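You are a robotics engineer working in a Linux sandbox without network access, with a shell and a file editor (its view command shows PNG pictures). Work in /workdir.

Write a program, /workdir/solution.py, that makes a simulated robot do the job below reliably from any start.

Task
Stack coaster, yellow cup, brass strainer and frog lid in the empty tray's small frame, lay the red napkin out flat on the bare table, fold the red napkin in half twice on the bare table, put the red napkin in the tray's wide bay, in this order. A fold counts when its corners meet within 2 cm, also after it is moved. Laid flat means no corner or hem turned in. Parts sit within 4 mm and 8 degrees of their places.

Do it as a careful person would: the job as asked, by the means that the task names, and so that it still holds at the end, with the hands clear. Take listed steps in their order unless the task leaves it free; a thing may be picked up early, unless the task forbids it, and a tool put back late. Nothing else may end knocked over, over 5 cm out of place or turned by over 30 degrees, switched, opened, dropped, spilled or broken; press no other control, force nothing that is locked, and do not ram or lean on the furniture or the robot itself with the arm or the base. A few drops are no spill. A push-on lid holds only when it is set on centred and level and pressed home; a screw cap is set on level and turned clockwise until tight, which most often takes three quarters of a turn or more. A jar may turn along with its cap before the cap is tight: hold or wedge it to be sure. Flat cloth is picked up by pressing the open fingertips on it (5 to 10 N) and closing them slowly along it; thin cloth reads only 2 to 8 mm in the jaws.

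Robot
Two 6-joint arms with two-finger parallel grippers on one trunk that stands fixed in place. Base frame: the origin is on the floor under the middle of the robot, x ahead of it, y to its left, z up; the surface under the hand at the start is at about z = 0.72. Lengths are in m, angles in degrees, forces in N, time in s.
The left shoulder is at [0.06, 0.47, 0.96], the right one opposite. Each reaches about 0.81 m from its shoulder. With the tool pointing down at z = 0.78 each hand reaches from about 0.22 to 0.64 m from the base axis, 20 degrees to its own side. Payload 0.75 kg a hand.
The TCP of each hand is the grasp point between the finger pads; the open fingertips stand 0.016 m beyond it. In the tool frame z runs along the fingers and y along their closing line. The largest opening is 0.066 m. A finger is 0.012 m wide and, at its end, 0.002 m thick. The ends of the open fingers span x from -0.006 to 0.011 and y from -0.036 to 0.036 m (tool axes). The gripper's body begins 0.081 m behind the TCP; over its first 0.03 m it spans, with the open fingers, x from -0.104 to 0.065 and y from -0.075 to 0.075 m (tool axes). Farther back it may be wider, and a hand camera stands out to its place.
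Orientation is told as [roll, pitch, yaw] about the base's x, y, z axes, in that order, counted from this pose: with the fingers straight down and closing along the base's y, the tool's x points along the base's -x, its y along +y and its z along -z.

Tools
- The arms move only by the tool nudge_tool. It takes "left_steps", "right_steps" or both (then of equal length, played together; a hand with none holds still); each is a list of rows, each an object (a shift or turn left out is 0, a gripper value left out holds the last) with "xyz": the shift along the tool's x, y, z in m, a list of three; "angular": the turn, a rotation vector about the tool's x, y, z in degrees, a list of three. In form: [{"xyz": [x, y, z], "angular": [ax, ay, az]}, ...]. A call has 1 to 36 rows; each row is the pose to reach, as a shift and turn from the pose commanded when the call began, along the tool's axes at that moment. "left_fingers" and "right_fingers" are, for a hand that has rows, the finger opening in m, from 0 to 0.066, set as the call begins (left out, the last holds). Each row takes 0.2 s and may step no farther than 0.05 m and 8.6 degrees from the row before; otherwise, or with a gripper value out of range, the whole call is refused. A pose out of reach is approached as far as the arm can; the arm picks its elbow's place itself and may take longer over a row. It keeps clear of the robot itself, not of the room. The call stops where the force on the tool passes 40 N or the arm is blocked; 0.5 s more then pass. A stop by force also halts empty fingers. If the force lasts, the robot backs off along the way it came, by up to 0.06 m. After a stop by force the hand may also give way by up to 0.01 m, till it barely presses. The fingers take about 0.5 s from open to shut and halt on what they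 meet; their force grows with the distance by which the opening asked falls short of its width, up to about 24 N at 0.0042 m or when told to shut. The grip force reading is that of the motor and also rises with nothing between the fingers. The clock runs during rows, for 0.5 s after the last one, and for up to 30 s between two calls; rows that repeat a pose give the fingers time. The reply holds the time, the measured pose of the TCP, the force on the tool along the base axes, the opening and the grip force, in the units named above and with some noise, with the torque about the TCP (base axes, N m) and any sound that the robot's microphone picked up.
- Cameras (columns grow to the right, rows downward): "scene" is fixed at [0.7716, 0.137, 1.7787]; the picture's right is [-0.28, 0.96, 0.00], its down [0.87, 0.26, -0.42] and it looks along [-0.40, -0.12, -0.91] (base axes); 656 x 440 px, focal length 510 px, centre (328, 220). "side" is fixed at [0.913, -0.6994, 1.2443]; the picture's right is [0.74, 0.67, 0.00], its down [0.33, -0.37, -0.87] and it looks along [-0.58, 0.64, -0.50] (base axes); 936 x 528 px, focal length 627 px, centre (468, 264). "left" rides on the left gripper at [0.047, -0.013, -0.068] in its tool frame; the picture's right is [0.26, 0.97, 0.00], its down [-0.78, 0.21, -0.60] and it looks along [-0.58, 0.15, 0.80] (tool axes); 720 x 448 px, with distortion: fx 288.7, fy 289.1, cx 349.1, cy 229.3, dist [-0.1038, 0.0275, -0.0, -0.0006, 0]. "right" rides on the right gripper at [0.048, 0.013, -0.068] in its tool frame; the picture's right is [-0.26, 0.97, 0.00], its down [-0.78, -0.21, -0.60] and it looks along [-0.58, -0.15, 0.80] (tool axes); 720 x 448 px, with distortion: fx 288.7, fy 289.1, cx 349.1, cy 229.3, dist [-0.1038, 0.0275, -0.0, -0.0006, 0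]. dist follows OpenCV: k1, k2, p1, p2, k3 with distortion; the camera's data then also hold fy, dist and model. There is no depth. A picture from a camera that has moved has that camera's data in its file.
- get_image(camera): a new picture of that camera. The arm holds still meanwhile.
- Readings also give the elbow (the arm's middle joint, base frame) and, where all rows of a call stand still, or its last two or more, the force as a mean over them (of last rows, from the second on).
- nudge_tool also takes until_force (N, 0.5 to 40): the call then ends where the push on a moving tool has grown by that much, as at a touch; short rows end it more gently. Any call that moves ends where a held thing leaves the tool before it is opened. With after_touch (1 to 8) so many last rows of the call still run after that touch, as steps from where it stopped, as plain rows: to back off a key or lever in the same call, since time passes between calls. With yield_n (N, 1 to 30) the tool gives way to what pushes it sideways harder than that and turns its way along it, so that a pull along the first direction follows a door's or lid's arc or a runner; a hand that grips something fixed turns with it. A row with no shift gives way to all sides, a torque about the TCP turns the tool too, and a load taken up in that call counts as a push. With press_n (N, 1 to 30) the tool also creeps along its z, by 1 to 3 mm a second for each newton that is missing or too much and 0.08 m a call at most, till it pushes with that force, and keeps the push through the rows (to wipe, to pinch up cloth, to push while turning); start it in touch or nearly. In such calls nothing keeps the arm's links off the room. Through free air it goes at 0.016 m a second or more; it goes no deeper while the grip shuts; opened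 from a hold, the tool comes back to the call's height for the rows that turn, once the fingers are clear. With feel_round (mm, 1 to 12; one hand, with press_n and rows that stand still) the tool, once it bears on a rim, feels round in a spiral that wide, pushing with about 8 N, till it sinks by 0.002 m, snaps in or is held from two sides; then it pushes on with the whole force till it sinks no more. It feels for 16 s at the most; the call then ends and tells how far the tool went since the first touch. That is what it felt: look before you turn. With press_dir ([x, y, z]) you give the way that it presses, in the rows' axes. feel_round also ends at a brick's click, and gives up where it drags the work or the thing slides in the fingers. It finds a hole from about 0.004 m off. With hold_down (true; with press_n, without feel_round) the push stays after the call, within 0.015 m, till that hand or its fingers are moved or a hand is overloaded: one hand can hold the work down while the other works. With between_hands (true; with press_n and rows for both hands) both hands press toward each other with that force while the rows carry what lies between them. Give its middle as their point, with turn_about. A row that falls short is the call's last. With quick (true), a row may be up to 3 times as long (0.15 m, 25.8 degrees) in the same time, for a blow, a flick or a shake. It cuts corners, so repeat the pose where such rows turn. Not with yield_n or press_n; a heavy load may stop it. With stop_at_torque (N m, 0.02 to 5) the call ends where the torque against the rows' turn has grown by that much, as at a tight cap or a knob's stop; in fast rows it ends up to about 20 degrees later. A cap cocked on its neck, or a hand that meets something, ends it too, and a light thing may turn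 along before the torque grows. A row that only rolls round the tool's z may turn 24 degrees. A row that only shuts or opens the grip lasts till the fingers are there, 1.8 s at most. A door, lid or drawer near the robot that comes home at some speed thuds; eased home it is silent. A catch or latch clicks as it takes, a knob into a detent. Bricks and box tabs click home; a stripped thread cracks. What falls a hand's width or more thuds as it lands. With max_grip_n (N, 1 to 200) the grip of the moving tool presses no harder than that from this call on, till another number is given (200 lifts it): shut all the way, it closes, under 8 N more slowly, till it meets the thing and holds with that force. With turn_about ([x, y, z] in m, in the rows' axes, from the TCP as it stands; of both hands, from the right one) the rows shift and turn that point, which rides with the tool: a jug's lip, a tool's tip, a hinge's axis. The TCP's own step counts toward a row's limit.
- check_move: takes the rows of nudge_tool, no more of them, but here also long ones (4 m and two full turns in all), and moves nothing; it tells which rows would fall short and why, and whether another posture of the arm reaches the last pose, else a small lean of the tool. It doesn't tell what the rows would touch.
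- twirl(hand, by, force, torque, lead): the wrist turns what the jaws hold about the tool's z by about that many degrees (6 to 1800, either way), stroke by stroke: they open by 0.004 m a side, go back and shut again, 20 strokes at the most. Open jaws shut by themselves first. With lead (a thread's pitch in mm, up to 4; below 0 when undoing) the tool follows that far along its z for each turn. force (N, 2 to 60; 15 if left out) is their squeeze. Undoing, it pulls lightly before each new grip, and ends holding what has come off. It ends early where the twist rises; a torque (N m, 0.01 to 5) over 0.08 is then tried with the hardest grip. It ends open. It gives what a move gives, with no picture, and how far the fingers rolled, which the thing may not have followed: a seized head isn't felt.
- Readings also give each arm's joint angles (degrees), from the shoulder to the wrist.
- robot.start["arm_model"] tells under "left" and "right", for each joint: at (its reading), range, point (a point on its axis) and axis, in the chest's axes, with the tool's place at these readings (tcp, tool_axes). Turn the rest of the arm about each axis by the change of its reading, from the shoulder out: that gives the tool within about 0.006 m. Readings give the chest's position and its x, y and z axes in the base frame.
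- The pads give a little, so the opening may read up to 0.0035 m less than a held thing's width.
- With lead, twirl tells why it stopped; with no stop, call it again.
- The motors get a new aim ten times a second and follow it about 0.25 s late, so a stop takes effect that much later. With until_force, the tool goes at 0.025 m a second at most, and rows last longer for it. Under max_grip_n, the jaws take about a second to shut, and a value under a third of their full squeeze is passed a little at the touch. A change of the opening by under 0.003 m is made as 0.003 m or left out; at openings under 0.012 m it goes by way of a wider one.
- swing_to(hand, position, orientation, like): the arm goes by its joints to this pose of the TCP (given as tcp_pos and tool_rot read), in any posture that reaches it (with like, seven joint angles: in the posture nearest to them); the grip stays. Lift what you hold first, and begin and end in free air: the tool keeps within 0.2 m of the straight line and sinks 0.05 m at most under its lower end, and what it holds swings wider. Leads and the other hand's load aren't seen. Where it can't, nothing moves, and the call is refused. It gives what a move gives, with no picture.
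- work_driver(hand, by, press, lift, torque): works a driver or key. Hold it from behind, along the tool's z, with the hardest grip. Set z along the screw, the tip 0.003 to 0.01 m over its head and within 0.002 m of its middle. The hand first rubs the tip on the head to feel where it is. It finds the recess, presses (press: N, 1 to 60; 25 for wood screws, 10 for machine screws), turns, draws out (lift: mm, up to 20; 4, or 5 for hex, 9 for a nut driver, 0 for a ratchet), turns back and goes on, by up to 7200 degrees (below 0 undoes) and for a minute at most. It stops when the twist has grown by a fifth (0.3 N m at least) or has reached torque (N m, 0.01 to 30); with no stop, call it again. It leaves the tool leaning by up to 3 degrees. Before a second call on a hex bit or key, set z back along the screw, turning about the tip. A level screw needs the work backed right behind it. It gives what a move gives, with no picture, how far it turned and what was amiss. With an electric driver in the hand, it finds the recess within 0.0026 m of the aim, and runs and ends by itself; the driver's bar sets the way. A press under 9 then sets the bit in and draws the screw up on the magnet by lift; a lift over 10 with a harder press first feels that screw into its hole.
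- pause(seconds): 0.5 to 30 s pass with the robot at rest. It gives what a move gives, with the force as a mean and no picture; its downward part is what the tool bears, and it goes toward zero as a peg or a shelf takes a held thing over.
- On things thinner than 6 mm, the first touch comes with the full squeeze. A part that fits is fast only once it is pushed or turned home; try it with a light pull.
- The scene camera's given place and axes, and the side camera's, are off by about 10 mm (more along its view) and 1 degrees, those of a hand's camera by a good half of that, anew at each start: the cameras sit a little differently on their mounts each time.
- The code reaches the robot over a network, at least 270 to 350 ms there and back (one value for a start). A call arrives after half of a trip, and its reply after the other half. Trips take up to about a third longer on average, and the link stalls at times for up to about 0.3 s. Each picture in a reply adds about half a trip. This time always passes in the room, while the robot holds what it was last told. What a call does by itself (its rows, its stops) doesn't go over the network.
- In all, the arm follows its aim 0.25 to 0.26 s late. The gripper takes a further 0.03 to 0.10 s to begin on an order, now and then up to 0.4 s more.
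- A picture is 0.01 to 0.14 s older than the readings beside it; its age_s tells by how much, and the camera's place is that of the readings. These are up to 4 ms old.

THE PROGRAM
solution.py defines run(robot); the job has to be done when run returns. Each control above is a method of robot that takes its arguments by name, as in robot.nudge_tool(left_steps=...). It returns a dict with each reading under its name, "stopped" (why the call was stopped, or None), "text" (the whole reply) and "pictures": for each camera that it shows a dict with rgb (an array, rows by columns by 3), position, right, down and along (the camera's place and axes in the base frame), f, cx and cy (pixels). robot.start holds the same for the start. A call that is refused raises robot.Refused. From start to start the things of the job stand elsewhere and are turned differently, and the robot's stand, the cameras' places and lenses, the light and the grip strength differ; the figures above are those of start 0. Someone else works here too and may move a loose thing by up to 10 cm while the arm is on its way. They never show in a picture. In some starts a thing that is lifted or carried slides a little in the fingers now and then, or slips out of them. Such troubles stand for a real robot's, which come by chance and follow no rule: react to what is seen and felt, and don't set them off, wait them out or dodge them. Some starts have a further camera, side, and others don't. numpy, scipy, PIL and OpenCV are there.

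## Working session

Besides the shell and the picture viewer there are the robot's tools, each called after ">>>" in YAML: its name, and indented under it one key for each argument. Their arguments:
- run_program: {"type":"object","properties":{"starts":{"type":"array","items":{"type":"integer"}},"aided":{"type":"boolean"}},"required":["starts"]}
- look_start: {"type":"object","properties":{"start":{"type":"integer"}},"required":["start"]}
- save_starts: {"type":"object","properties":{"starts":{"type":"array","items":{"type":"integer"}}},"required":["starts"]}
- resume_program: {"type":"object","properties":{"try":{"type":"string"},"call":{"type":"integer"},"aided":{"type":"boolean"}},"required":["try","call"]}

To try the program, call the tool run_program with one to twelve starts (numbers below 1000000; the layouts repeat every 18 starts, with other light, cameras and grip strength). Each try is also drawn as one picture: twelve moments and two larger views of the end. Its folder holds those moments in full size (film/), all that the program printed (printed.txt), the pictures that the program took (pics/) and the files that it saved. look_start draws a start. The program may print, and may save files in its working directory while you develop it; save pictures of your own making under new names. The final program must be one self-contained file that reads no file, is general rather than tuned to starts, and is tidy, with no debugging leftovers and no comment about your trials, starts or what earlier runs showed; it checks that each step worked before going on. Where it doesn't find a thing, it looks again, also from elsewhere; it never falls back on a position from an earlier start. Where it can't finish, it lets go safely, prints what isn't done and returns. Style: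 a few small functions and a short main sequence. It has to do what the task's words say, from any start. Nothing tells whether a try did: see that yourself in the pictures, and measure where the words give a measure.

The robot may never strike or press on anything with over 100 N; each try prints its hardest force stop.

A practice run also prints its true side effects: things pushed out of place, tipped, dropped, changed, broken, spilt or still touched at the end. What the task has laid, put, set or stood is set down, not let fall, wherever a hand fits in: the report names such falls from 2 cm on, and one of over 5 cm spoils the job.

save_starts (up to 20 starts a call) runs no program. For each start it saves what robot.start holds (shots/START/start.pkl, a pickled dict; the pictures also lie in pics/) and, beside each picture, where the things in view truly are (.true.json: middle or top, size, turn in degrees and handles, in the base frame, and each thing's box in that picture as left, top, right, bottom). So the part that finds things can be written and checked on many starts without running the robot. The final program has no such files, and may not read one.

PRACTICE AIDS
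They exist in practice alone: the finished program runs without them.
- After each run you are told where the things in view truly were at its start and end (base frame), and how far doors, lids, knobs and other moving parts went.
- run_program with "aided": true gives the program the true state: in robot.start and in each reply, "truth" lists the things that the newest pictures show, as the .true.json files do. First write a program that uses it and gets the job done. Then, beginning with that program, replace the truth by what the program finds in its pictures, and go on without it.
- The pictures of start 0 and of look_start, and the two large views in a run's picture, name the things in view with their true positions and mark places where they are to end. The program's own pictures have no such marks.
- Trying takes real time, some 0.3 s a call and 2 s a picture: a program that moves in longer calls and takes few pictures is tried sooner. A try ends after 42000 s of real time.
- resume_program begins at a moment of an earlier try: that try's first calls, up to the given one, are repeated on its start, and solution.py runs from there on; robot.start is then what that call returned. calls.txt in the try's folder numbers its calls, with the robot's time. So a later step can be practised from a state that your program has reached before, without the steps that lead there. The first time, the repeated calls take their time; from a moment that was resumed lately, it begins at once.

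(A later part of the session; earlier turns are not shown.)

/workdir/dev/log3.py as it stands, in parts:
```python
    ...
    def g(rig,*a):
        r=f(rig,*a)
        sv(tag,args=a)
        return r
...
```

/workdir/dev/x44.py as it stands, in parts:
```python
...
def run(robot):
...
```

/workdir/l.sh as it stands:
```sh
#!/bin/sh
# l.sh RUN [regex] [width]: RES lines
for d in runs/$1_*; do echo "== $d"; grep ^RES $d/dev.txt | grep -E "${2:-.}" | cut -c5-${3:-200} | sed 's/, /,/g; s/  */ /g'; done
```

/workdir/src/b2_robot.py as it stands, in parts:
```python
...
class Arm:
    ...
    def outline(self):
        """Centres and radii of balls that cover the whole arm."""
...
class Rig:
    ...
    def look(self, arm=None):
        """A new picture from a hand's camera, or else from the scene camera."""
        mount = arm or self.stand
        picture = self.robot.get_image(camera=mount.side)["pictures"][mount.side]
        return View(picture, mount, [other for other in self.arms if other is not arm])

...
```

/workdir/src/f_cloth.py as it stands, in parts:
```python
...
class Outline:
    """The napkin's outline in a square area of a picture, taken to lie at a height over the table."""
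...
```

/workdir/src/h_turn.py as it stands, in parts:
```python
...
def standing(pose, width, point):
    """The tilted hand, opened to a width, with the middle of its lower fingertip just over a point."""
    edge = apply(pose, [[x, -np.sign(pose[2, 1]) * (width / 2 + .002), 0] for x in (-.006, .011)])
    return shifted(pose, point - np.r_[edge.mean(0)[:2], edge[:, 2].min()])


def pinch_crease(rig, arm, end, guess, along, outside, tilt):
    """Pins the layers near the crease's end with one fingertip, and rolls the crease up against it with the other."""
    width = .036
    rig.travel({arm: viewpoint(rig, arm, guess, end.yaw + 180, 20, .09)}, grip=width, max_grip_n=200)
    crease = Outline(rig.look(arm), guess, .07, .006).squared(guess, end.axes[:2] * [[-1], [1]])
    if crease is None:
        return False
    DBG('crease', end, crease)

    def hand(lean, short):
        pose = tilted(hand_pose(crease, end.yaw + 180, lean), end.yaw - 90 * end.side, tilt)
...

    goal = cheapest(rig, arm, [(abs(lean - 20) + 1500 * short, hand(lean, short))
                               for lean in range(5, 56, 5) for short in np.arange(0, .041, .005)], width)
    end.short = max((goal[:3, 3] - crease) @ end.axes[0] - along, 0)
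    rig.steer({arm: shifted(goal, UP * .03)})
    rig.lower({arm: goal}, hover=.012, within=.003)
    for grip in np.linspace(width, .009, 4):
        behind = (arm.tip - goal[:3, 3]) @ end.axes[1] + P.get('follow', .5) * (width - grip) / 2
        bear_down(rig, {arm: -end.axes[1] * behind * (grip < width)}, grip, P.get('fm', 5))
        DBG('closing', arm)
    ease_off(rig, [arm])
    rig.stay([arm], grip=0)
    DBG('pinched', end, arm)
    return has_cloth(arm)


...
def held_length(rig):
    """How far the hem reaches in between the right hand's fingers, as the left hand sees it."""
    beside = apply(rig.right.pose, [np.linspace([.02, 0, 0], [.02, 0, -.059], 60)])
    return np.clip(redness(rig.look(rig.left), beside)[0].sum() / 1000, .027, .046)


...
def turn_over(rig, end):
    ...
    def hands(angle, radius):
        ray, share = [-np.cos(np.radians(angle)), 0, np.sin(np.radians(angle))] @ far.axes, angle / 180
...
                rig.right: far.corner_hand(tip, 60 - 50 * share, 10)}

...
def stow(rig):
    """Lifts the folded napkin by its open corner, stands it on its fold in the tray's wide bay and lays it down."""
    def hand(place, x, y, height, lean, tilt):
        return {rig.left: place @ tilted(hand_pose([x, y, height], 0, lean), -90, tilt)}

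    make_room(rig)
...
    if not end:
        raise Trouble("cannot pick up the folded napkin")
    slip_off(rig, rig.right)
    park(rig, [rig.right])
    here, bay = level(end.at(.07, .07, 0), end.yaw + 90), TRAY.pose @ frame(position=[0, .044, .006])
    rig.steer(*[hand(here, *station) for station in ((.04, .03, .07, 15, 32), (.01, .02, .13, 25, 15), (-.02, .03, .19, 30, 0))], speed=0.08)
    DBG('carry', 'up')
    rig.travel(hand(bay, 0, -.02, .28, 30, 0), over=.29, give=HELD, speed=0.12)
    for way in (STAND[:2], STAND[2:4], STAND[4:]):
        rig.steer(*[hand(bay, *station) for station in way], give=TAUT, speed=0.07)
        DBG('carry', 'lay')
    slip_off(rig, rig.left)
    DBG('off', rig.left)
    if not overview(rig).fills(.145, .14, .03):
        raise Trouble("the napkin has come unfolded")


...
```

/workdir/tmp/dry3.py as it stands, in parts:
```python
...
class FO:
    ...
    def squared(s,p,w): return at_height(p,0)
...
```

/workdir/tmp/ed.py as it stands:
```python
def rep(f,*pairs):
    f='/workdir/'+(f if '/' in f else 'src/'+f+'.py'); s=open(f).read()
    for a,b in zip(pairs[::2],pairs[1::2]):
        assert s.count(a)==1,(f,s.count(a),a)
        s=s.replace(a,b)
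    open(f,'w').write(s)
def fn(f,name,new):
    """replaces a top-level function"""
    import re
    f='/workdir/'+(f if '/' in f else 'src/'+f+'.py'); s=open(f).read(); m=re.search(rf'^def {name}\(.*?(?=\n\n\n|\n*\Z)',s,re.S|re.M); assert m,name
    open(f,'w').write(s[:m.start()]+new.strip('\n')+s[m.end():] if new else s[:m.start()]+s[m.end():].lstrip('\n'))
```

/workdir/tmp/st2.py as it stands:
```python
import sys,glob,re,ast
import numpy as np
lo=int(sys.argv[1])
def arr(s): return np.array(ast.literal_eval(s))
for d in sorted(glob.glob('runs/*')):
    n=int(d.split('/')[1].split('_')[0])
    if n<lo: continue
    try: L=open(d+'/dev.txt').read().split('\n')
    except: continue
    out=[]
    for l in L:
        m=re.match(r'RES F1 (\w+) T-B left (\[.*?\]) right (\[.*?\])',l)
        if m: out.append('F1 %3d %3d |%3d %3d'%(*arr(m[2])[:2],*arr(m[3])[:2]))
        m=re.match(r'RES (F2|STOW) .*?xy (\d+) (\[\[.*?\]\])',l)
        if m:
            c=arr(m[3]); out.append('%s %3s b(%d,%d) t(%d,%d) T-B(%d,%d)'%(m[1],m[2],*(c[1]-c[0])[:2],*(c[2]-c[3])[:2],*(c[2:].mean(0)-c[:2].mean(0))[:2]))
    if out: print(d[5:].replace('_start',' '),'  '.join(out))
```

View /workdir/tmp/v.png

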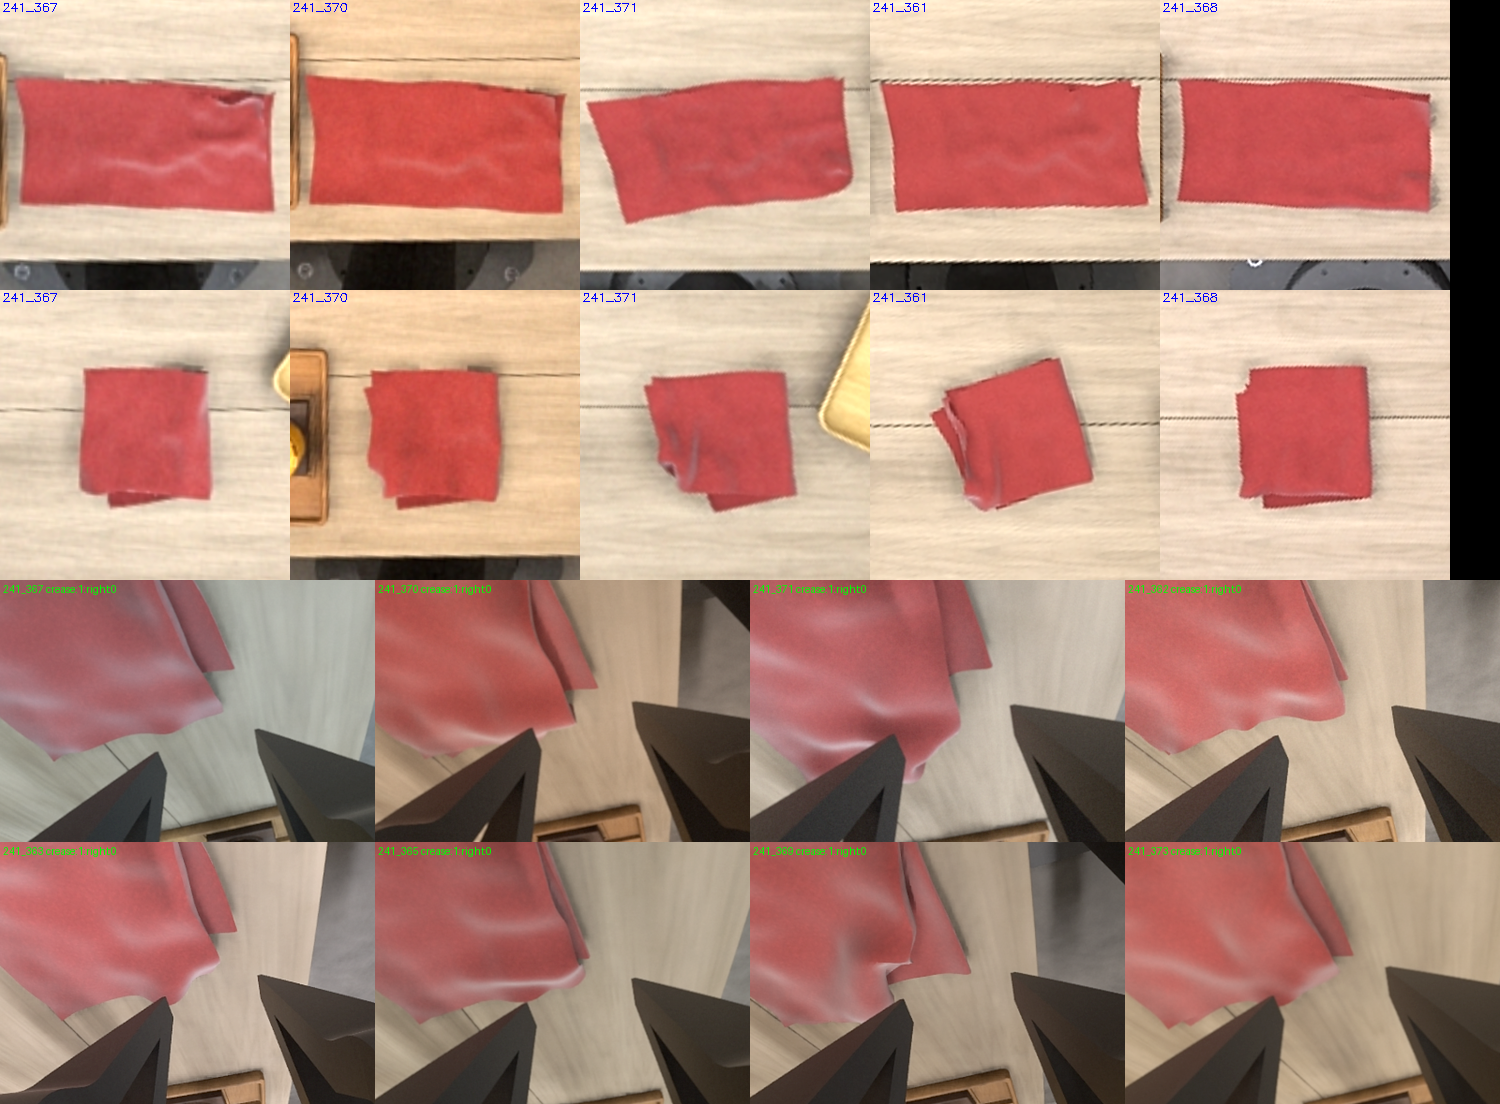

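```bash
cd /workdir/tmp; cat > e.py <<'EOF'
from ed import *
rep('h_turn',"""    crease = Outline(rig.look(arm), guess, .07, .006).squared(guess, end.axes[:2] * [[-1], [1]])
""","""    outline = Outline(rig.look(arm), guess, .1, .006)
    crease = outline.squared(guess, end.axes[:2] * [[-1], [1]])
""",
"""        return standing(pose, width, crease + [along + short, outside, .002] @ end.axes)
""","""        into, out, _ = end.axes @ (outline.rim - crease).T
        edge = out[np.abs(into - along - short + .008) < .012].max(initial=-.006)
        return standing(pose, width, crease + [along + short, edge + outside, .002] @ end.axes)
""",
"(ear - .005) * share","(ear - .011) * share",".027, .046)",".031, .046)","P.get('out', -.001)","P.get('out', -.004)","P.get('along3', .045)","P.get('along3', .05)")
EOF
python3 e.py; cd ..; ./l.sh 241 'end 1|taken|far|off' 125 | awk '/^==/{n=0;k=0} /start361|start368|start370|start373|start369/{p=1} /start362|start371/{p=0} /far/{n++} /off/{k++} p&&k<3&&(!/far/||n==4)&&!(k==2&&/taken/)'
```

```text
== runs/241_start361
end 1 [448,-121] 91 [[272,-3,1],[281,-9,6],[8,-7,9],[-4,0,1]]
 taken True [0.0017,0.0017] [[-15,5,-53],[-18,0,-30]] [42,24,104]
 far [500,34] c [[-5,8,1],[4,3,7],[-55,35,68],[-58,16,45]] tips [[-17,120,17],[-53,27,13]] ['hd50 t32>-3
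 off [494,33] [[-2,-5,1],[2,4,7],[-38,-44,63],[-8,-68,35]] tip [-19,-52,12]
 off [492,67] [[-2,-5,1],[2,5,4],[-24,8,22],[-2,-4,14]] tip [-14,-3,14]
== runs/241_start368
end 1 [435,-114] 87 [[272,-2,6],[271,-5,14],[-1,6,23],[-3,-2,1]]
 taken True [0.0021,0.0018] [[-13,7,-51],[-24,-14,-41]] [45,23,98]
 far [494,39] c [[1,11,6],[-4,5,15],[-59,36,62],[-71,5,58]] tips [[-15,108,16],[-55,23,15]] ['hd49 t32>-
 off [486,37] [[-3,3,6],[3,-3,15],[-20,-44,54],[13,-46,49]] tip [-14,-53,15]
 off [488,39] [[-4,1,1],[4,-1,3],[-7,10,1],[19,-7,9]] tip [-13,29,14]
== runs/241_start369
end 1 [412,-213] 88 [[277,2,3],[283,-8,13],[15,-15,12],[-1,-11,1]]
 taken True [0.0016,0.0018] [[-25,8,-35],[-25,-2,-40]] [43,20,107]
 far [439,24] c [[-4,13,3],[1,4,13],[-49,3,56],[-56,5,61]] tips [[-39,111,15],[-48,21,16]] ['hd50 t32>-3
 off [431,22] [[-5,-3,2],[5,2,11],[13,-28,41],[20,-34,39]] tip [-11,-46,16]
 off [431,23] [[-5,-3,1],[5,3,1],[9,3,1],[16,-5,6]] tip [-11,32,15]
== runs/241_start370
end 1 [409,-204] 86 [[278,3,1],[285,-8,5],[13,-4,20],[-1,-5,1]]
 taken True [0.002,0.0018] [[-24,9,-40],[-25,-12,-45]] [44,24,98]
 far [446,25] c [[2,10,1],[10,1,6],[-59,21,61],[-63,6,63]] tips [[-20,108,16],[-56,25,13]] ['hd47 t32>-3
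 off [441,31] [[-4,-4,1],[4,4,7],[-19,-53,56],[-3,-82,60]] tip [-20,-62,13]
 off [441,31] [[-4,-4,1],[4,4,1],[-3,18,1],[18,9,2]] tip [-18,26,13]
== runs/241_start373
end 1 [438,-17] 87 [[271,-3,1],[282,-4,7],[5,-10,6],[-2,-6,1]]
 taken True [0.0019,0.0019] [[-27,3,-29],[-26,-8,-28]] [41,22,101]
 far [484,86] c [[-8,2,1],[2,0,6],[-52,6,52],[-65,0,47]] tips [[-17,105,18],[-44,19,18]] ['hd43 t32>-25'
 off [483,84] [[-1,-5,1],[1,5,6],[-11,-38,51],[6,-44,47]] tip [-15,-42,18]
 off [483,84] [[-1,-5,1],[1,5,2],[0,9,3],[12,0,8]] tip [-16,35,17]
```

```bash
cd /workdir; python3 tmp/crop.py '241_361 241_368 241_370 241_369' 'sight:0:right:0 far:2:right:0 sight:4:left:0' 3 '(130,20,590,320)'
```

```text
(no output)
```

View /workdir/tmp/v.png

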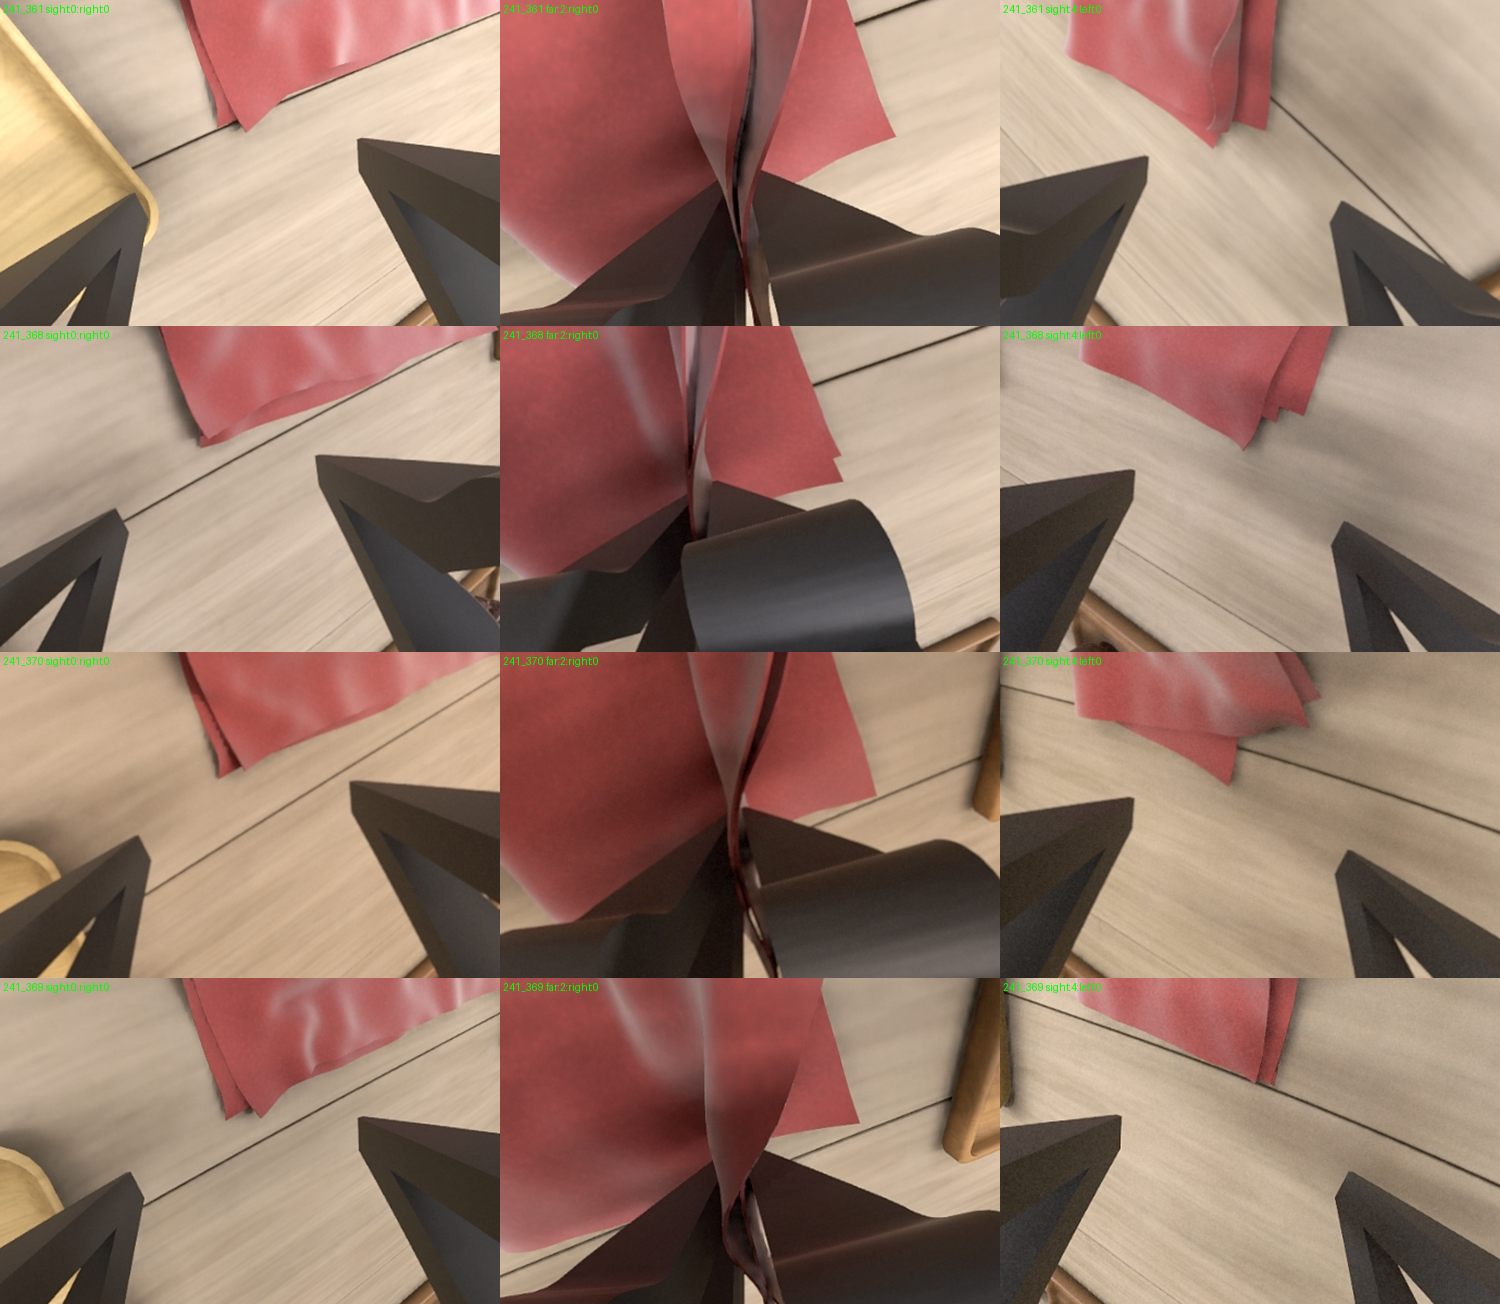

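```bash
cd /workdir; cat > tmp/st24.py <<'EOF'
import subprocess,re,numpy as np,sys
T=subprocess.run(['python3','tmp/st2.py',sys.argv[1]],capture_output=True,text=True).stdout
R=[]
for l in T.split('\n'):
    if 'STOW' in l and 'F2' in l and 'F1' in l and l[:3] in('224','225','226','227','230','235') or l[:3]>='241' and 'STOW' in l and 'F1' in l:
        v=[int(x) for x in re.findall(r'-?\d+',re.sub('F1|F2','',l))]
        if len(v)>=20: R.append(v[:20])
A=np.array(R,float); np.set_printoptions(precision=2,suppress=True,linewidth=200)
n='run st F1lx F1ly F1rx F1ry F2 bx by tx ty TBx TBy S sbx sby stx sty sTBx sTBy'.split(); g=lambda k:A[:,n.index(k)]
A=A[(g('S')<45)&(np.abs(A[:,2:6]).max(1)<25)&(g('F2')<36)]
print(len(A)); 
for k in n[2:]: print(k,np.median(g(k)),g(k).mean().round(1),g(k).std().round(1),end=' | ')
print()
for a,b in (('F1rx','tx'),('F1rx','stx'),('F1rx','ty'),('F1ry','ty'),('F1lx','bx'),('F1lx','sbx'),('TBx','sTBx'),('TBy','sTBy'),('F1rx','TBx'),('F1lx','TBx'),('F1lx','F1ly'),('F1rx','F1ly'),('F1rx','F1ry')):
    p=np.polyfit(g(a),g(b),1); print(a,b,p,np.corrcoef(g(a),g(b))[0,1].round(2))
X=np.c_[g('F1lx'),g('F1rx'),np.ones(len(A))]
for k in('F1ly','F1ry','by','sby'): print(k,np.linalg.lstsq(X,g(k),rcond=None)[0])
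for i in np.argsort(g('F1rx')): print(int(g('F1rx')[i]),int(g('tx')[i]),int(max(g('F2')[i],g('S')[i])),sep=':',end='  ')
print()
for i in np.argsort(g('F1lx')): print(int(g('F1lx')[i]),int(g('F2')[i]),int(g('S')[i]),sep=':',end='  ')
EOF
python3 tmp/st24.py 224
```

```text
42
F1lx 7.0 6.6 4.6 | F1ly 9.5 10.2 4.3 | F1rx 7.0 5.7 4.0 | F1ry 11.0 12.1 4.0 | F2 17.0 18.0 5.0 | bx 7.0 6.2 4.5 | by 9.0 8.8 3.9 | tx -7.0 -7.3 6.2 | ty 4.0 4.9 5.5 | TBx 2.0 2.8 6.6 | TBy 2.5 2.9 7.2 | S 17.5 19.3 7.9 | sbx 0.0 0.5 6.6 | sby 10.0 8.2 7.1 | stx 1.0 0.7 5.9 | sty 6.0 5.5 8.1 | sTBx -2.5 -1.9 7.2 | sTBy -3.0 -4.9 8.2 | 
F1rx tx [  0.61 -10.78] 0.39
F1rx stx [ 0.69 -3.23] 0.46
F1rx ty [-0.45  7.4 ] -0.32
F1ry ty [-0.31  8.64] -0.23
F1lx bx [0.92 0.15] 0.93
F1lx sbx [ 0.73 -4.4 ] 0.51
TBx sTBx [ 0.85 -4.32] 0.77
TBy sTBy [ 0.9  -7.46] 0.79
F1rx TBx [-0.34  4.74] -0.2
F1lx TBx [0.05 2.48] 0.04
F1lx F1ly [-0.36 12.59] -0.39
F1rx F1ly [0.07 9.81] 0.06
F1rx F1ry [-0.15 13.02] -0.15
F1ly [-0.48  0.31 11.61]
F1ry [-0.18 -0.06 13.69]
by [-0.51  0.27 10.69]
sby [-0.46  0.34  9.32]
-8:-26:38  -6:-7:36  -1:-11:37  0:-4:26  2:-11:20  2:-7:17  3:-12:20  3:-11:19  4:-7:21  4:-12:15  4:-9:14  5:-7:18  5:-7:19  5:-4:16  5:-9:13  5:-8:23  5:1:23  6:-8:13  6:-4:15  6:-11:20  7:-8:18  7:-7:16  7:-6:20  7:-7:25  7:-10:17  7:8:17  7:-21:34  7:0:19  7:-22:30  8:-7:20  8:-8:19  8:4:18  8:-3:25  9:-4:25  9:1:25  9:-4:14  9:-2:13  9:-13:18  10:-12:21  10:-6:41  11:-3:21  13:-4:16  
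-17:28:37  2:15:8  3:14:13  3:31:38  4:20:13  4:15:18  4:21:25  4:17:16  5:15:16  5:18:20  5:13:10  5:17:26  5:15:23  6:16:16  6:18:25  6:20:16  6:34:21  6:17:36  6:18:14  7:13:9  7:25:30  7:19:13  7:16:20  7:13:14  7:25:14  8:13:10  8:20:20  8:15:18  8:23:23  9:19:19  9:10:17  9:17:25  9:13:21  10:15:12  10:23:41  10:18:9  10:21:21  10:12:21  11:19:14  11:12:17  14:19:17  14:16:15  
```

```bash
cd /workdir; diff -r bak/src_241 src; cat b.sh build.sh; cat tmp/dry3.py
```

```text
diff -r bak/src_241/h_turn.py src/h_turn.py
47c47,48
<     crease = Outline(rig.look(arm), guess, .07, .006).squared(guess, end.axes[:2] * [[-1], [1]])
---
>     outline = Outline(rig.look(arm), guess, .1, .006)
>     crease = outline.squared(guess, end.axes[:2] * [[-1], [1]])
54c55,57
<         return standing(pose, width, crease + [along + short, outside, .002] @ end.axes)
---
>         into, out, _ = end.axes @ (outline.rim - crease).T
>         edge = out[np.abs(into - along - short + .008) < .012].max(initial=-.006)
>         return standing(pose, width, crease + [along + short, edge + outside, .002] @ end.axes)
128c131
<     return np.clip(redness(rig.look(rig.left), beside)[0].sum() / 1000, .027, .046)
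---
>     return np.clip(redness(rig.look(rig.left), beside)[0].sum() / 1000, .031, .046)
143,144c146,147
<         tip = far.at(-SIDE / 2, end.bite[1] - P.get('out', -.001) * share, .004) + ray * radius
<         return {rig.left: far.crease_hand(tip + far.axes[1] * (end.span - .007 + .003 * share) + ray * ((ear - .005) * share - end.short), share),
---
>         tip = far.at(-SIDE / 2, end.bite[1] - P.get('out', -.004) * share, .004) + ray * radius
>         return {rig.left: far.crease_hand(tip + far.axes[1] * (end.span - .007 + .003 * share) + ray * ((ear - .011) * share - end.short), share),
223c226
<     end = take_end(rig, -1, P.get('along3', .045), .009, P.get('bite3', .05), P.get('tilt3', 11), .00205)
---
>     end = take_end(rig, -1, P.get('along3', .05), .009, P.get('bite3', .05), P.get('tilt3', 11), .00205)
#!/bin/sh
cd /workdir; rm -rf tmp/lock; mkdir tmp/lock; ./build.sh dev/st.py dev/pt.py dev/log3.py dev/var.py dev/x44.py "$@"
#!/bin/sh
# usage: build.sh [dev main]; without argument: the final program
cd /workdir
if [ -n "$1" ]; then cat src/*.py dev/hooks.py "$@" > solution.py; else cat src/*.py > solution.py; fi
python3 -m py_compile solution.py && wc -l solution.py
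cat src/*.py | grep -oE "^(def|class) \w+|^[A-Za-z_]+ =" | sort | uniq -d | sed "s/^/DUPLICATE /"
import sys,os; sys.path.insert(0,'tmp')
EAR=float(__import__("os").environ.get("EAR",.04))
import lib
from dry import *
class FO:
    def __init__(s,*a): pass
    def squared(s,p,w): return at_height(p,0)
def show(P):
    z=P[:3,2]; return f'hd{heading(P[:3,1])-90:.0f} t{np.degrees(np.arccos(min(1,-z[2]))):.0f}>{heading(z):.0f}'
CUR={}; OUT=[]
def dbg(n,*a):
    if n in('pinched','slide','far','carry'): OUT.append((a[0] if n=='carry' else n)[:3]+' '+CUR['r'].stat()+(str([show(x.pose) for x in CUR['r'].arms]) if os.environ.get('S') else ' '+show(a[1].pose) if n=='pinched' or n=='slide' and not OUT[-1].startswith('sli') else ''))
class FV:
    clear=np.ones((9,9)); project=lambda s,p:[1,1]
Dry.look=lambda s,a=None:FV()
lib.held_length=lambda r:EAR; lib.Outline=FO; lib.DBG=dbg
def rect(x0,x1,y0,y1): return np.array([[x0,y1,TABLE],[x0,y0,TABLE],[x1,y0,TABLE],[x1,y1,TABLE]])
lib.P.update(eval(os.environ.get('P','{}')))
held_length=lambda r:EAR
for n in map(int,sys.argv[1:] or range(18)):
    r=CUR['r']=Dry(n); OUT.clear()
    for p in PARTS: p.put(seat(p)); mark(r.room,p)
    try:
        park(r); r.reset(); e=min(draw_ends(r),key=lambda t:t[0])[1]; c=rect(e[0],e[0]+.138,e[1]-.138,e[1]+.138); OUT.append(str(e[:2]))
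        class O: corners=lambda:c
        lib.overview=lambda *a:O
        end=take_end(r,1,.025,.014,.037,6,0); turn_over(r,end); OUT.append('off '+r.stat()); y=r.right.tip[1]-.008; park(r); OUT.append('\n    y%.3f'%y); r.reset()
        y=min(y,TRAY.place[1]-.285)
        class O:
            corners=lambda:rect(e[0],e[0]+.138,y-.138,y); fills=lambda *a:True
        lib.overview=lambda *a:O; stow(r); OUT.append('off '+r.stat())
    except Trouble as e: OUT.append(str(e)+r.stat())
    print(n,' | '.join(o if os.environ.get('S') else __import__('re').sub(r' \d+/-?\d+/\d+','',o) for o in OUT))
```

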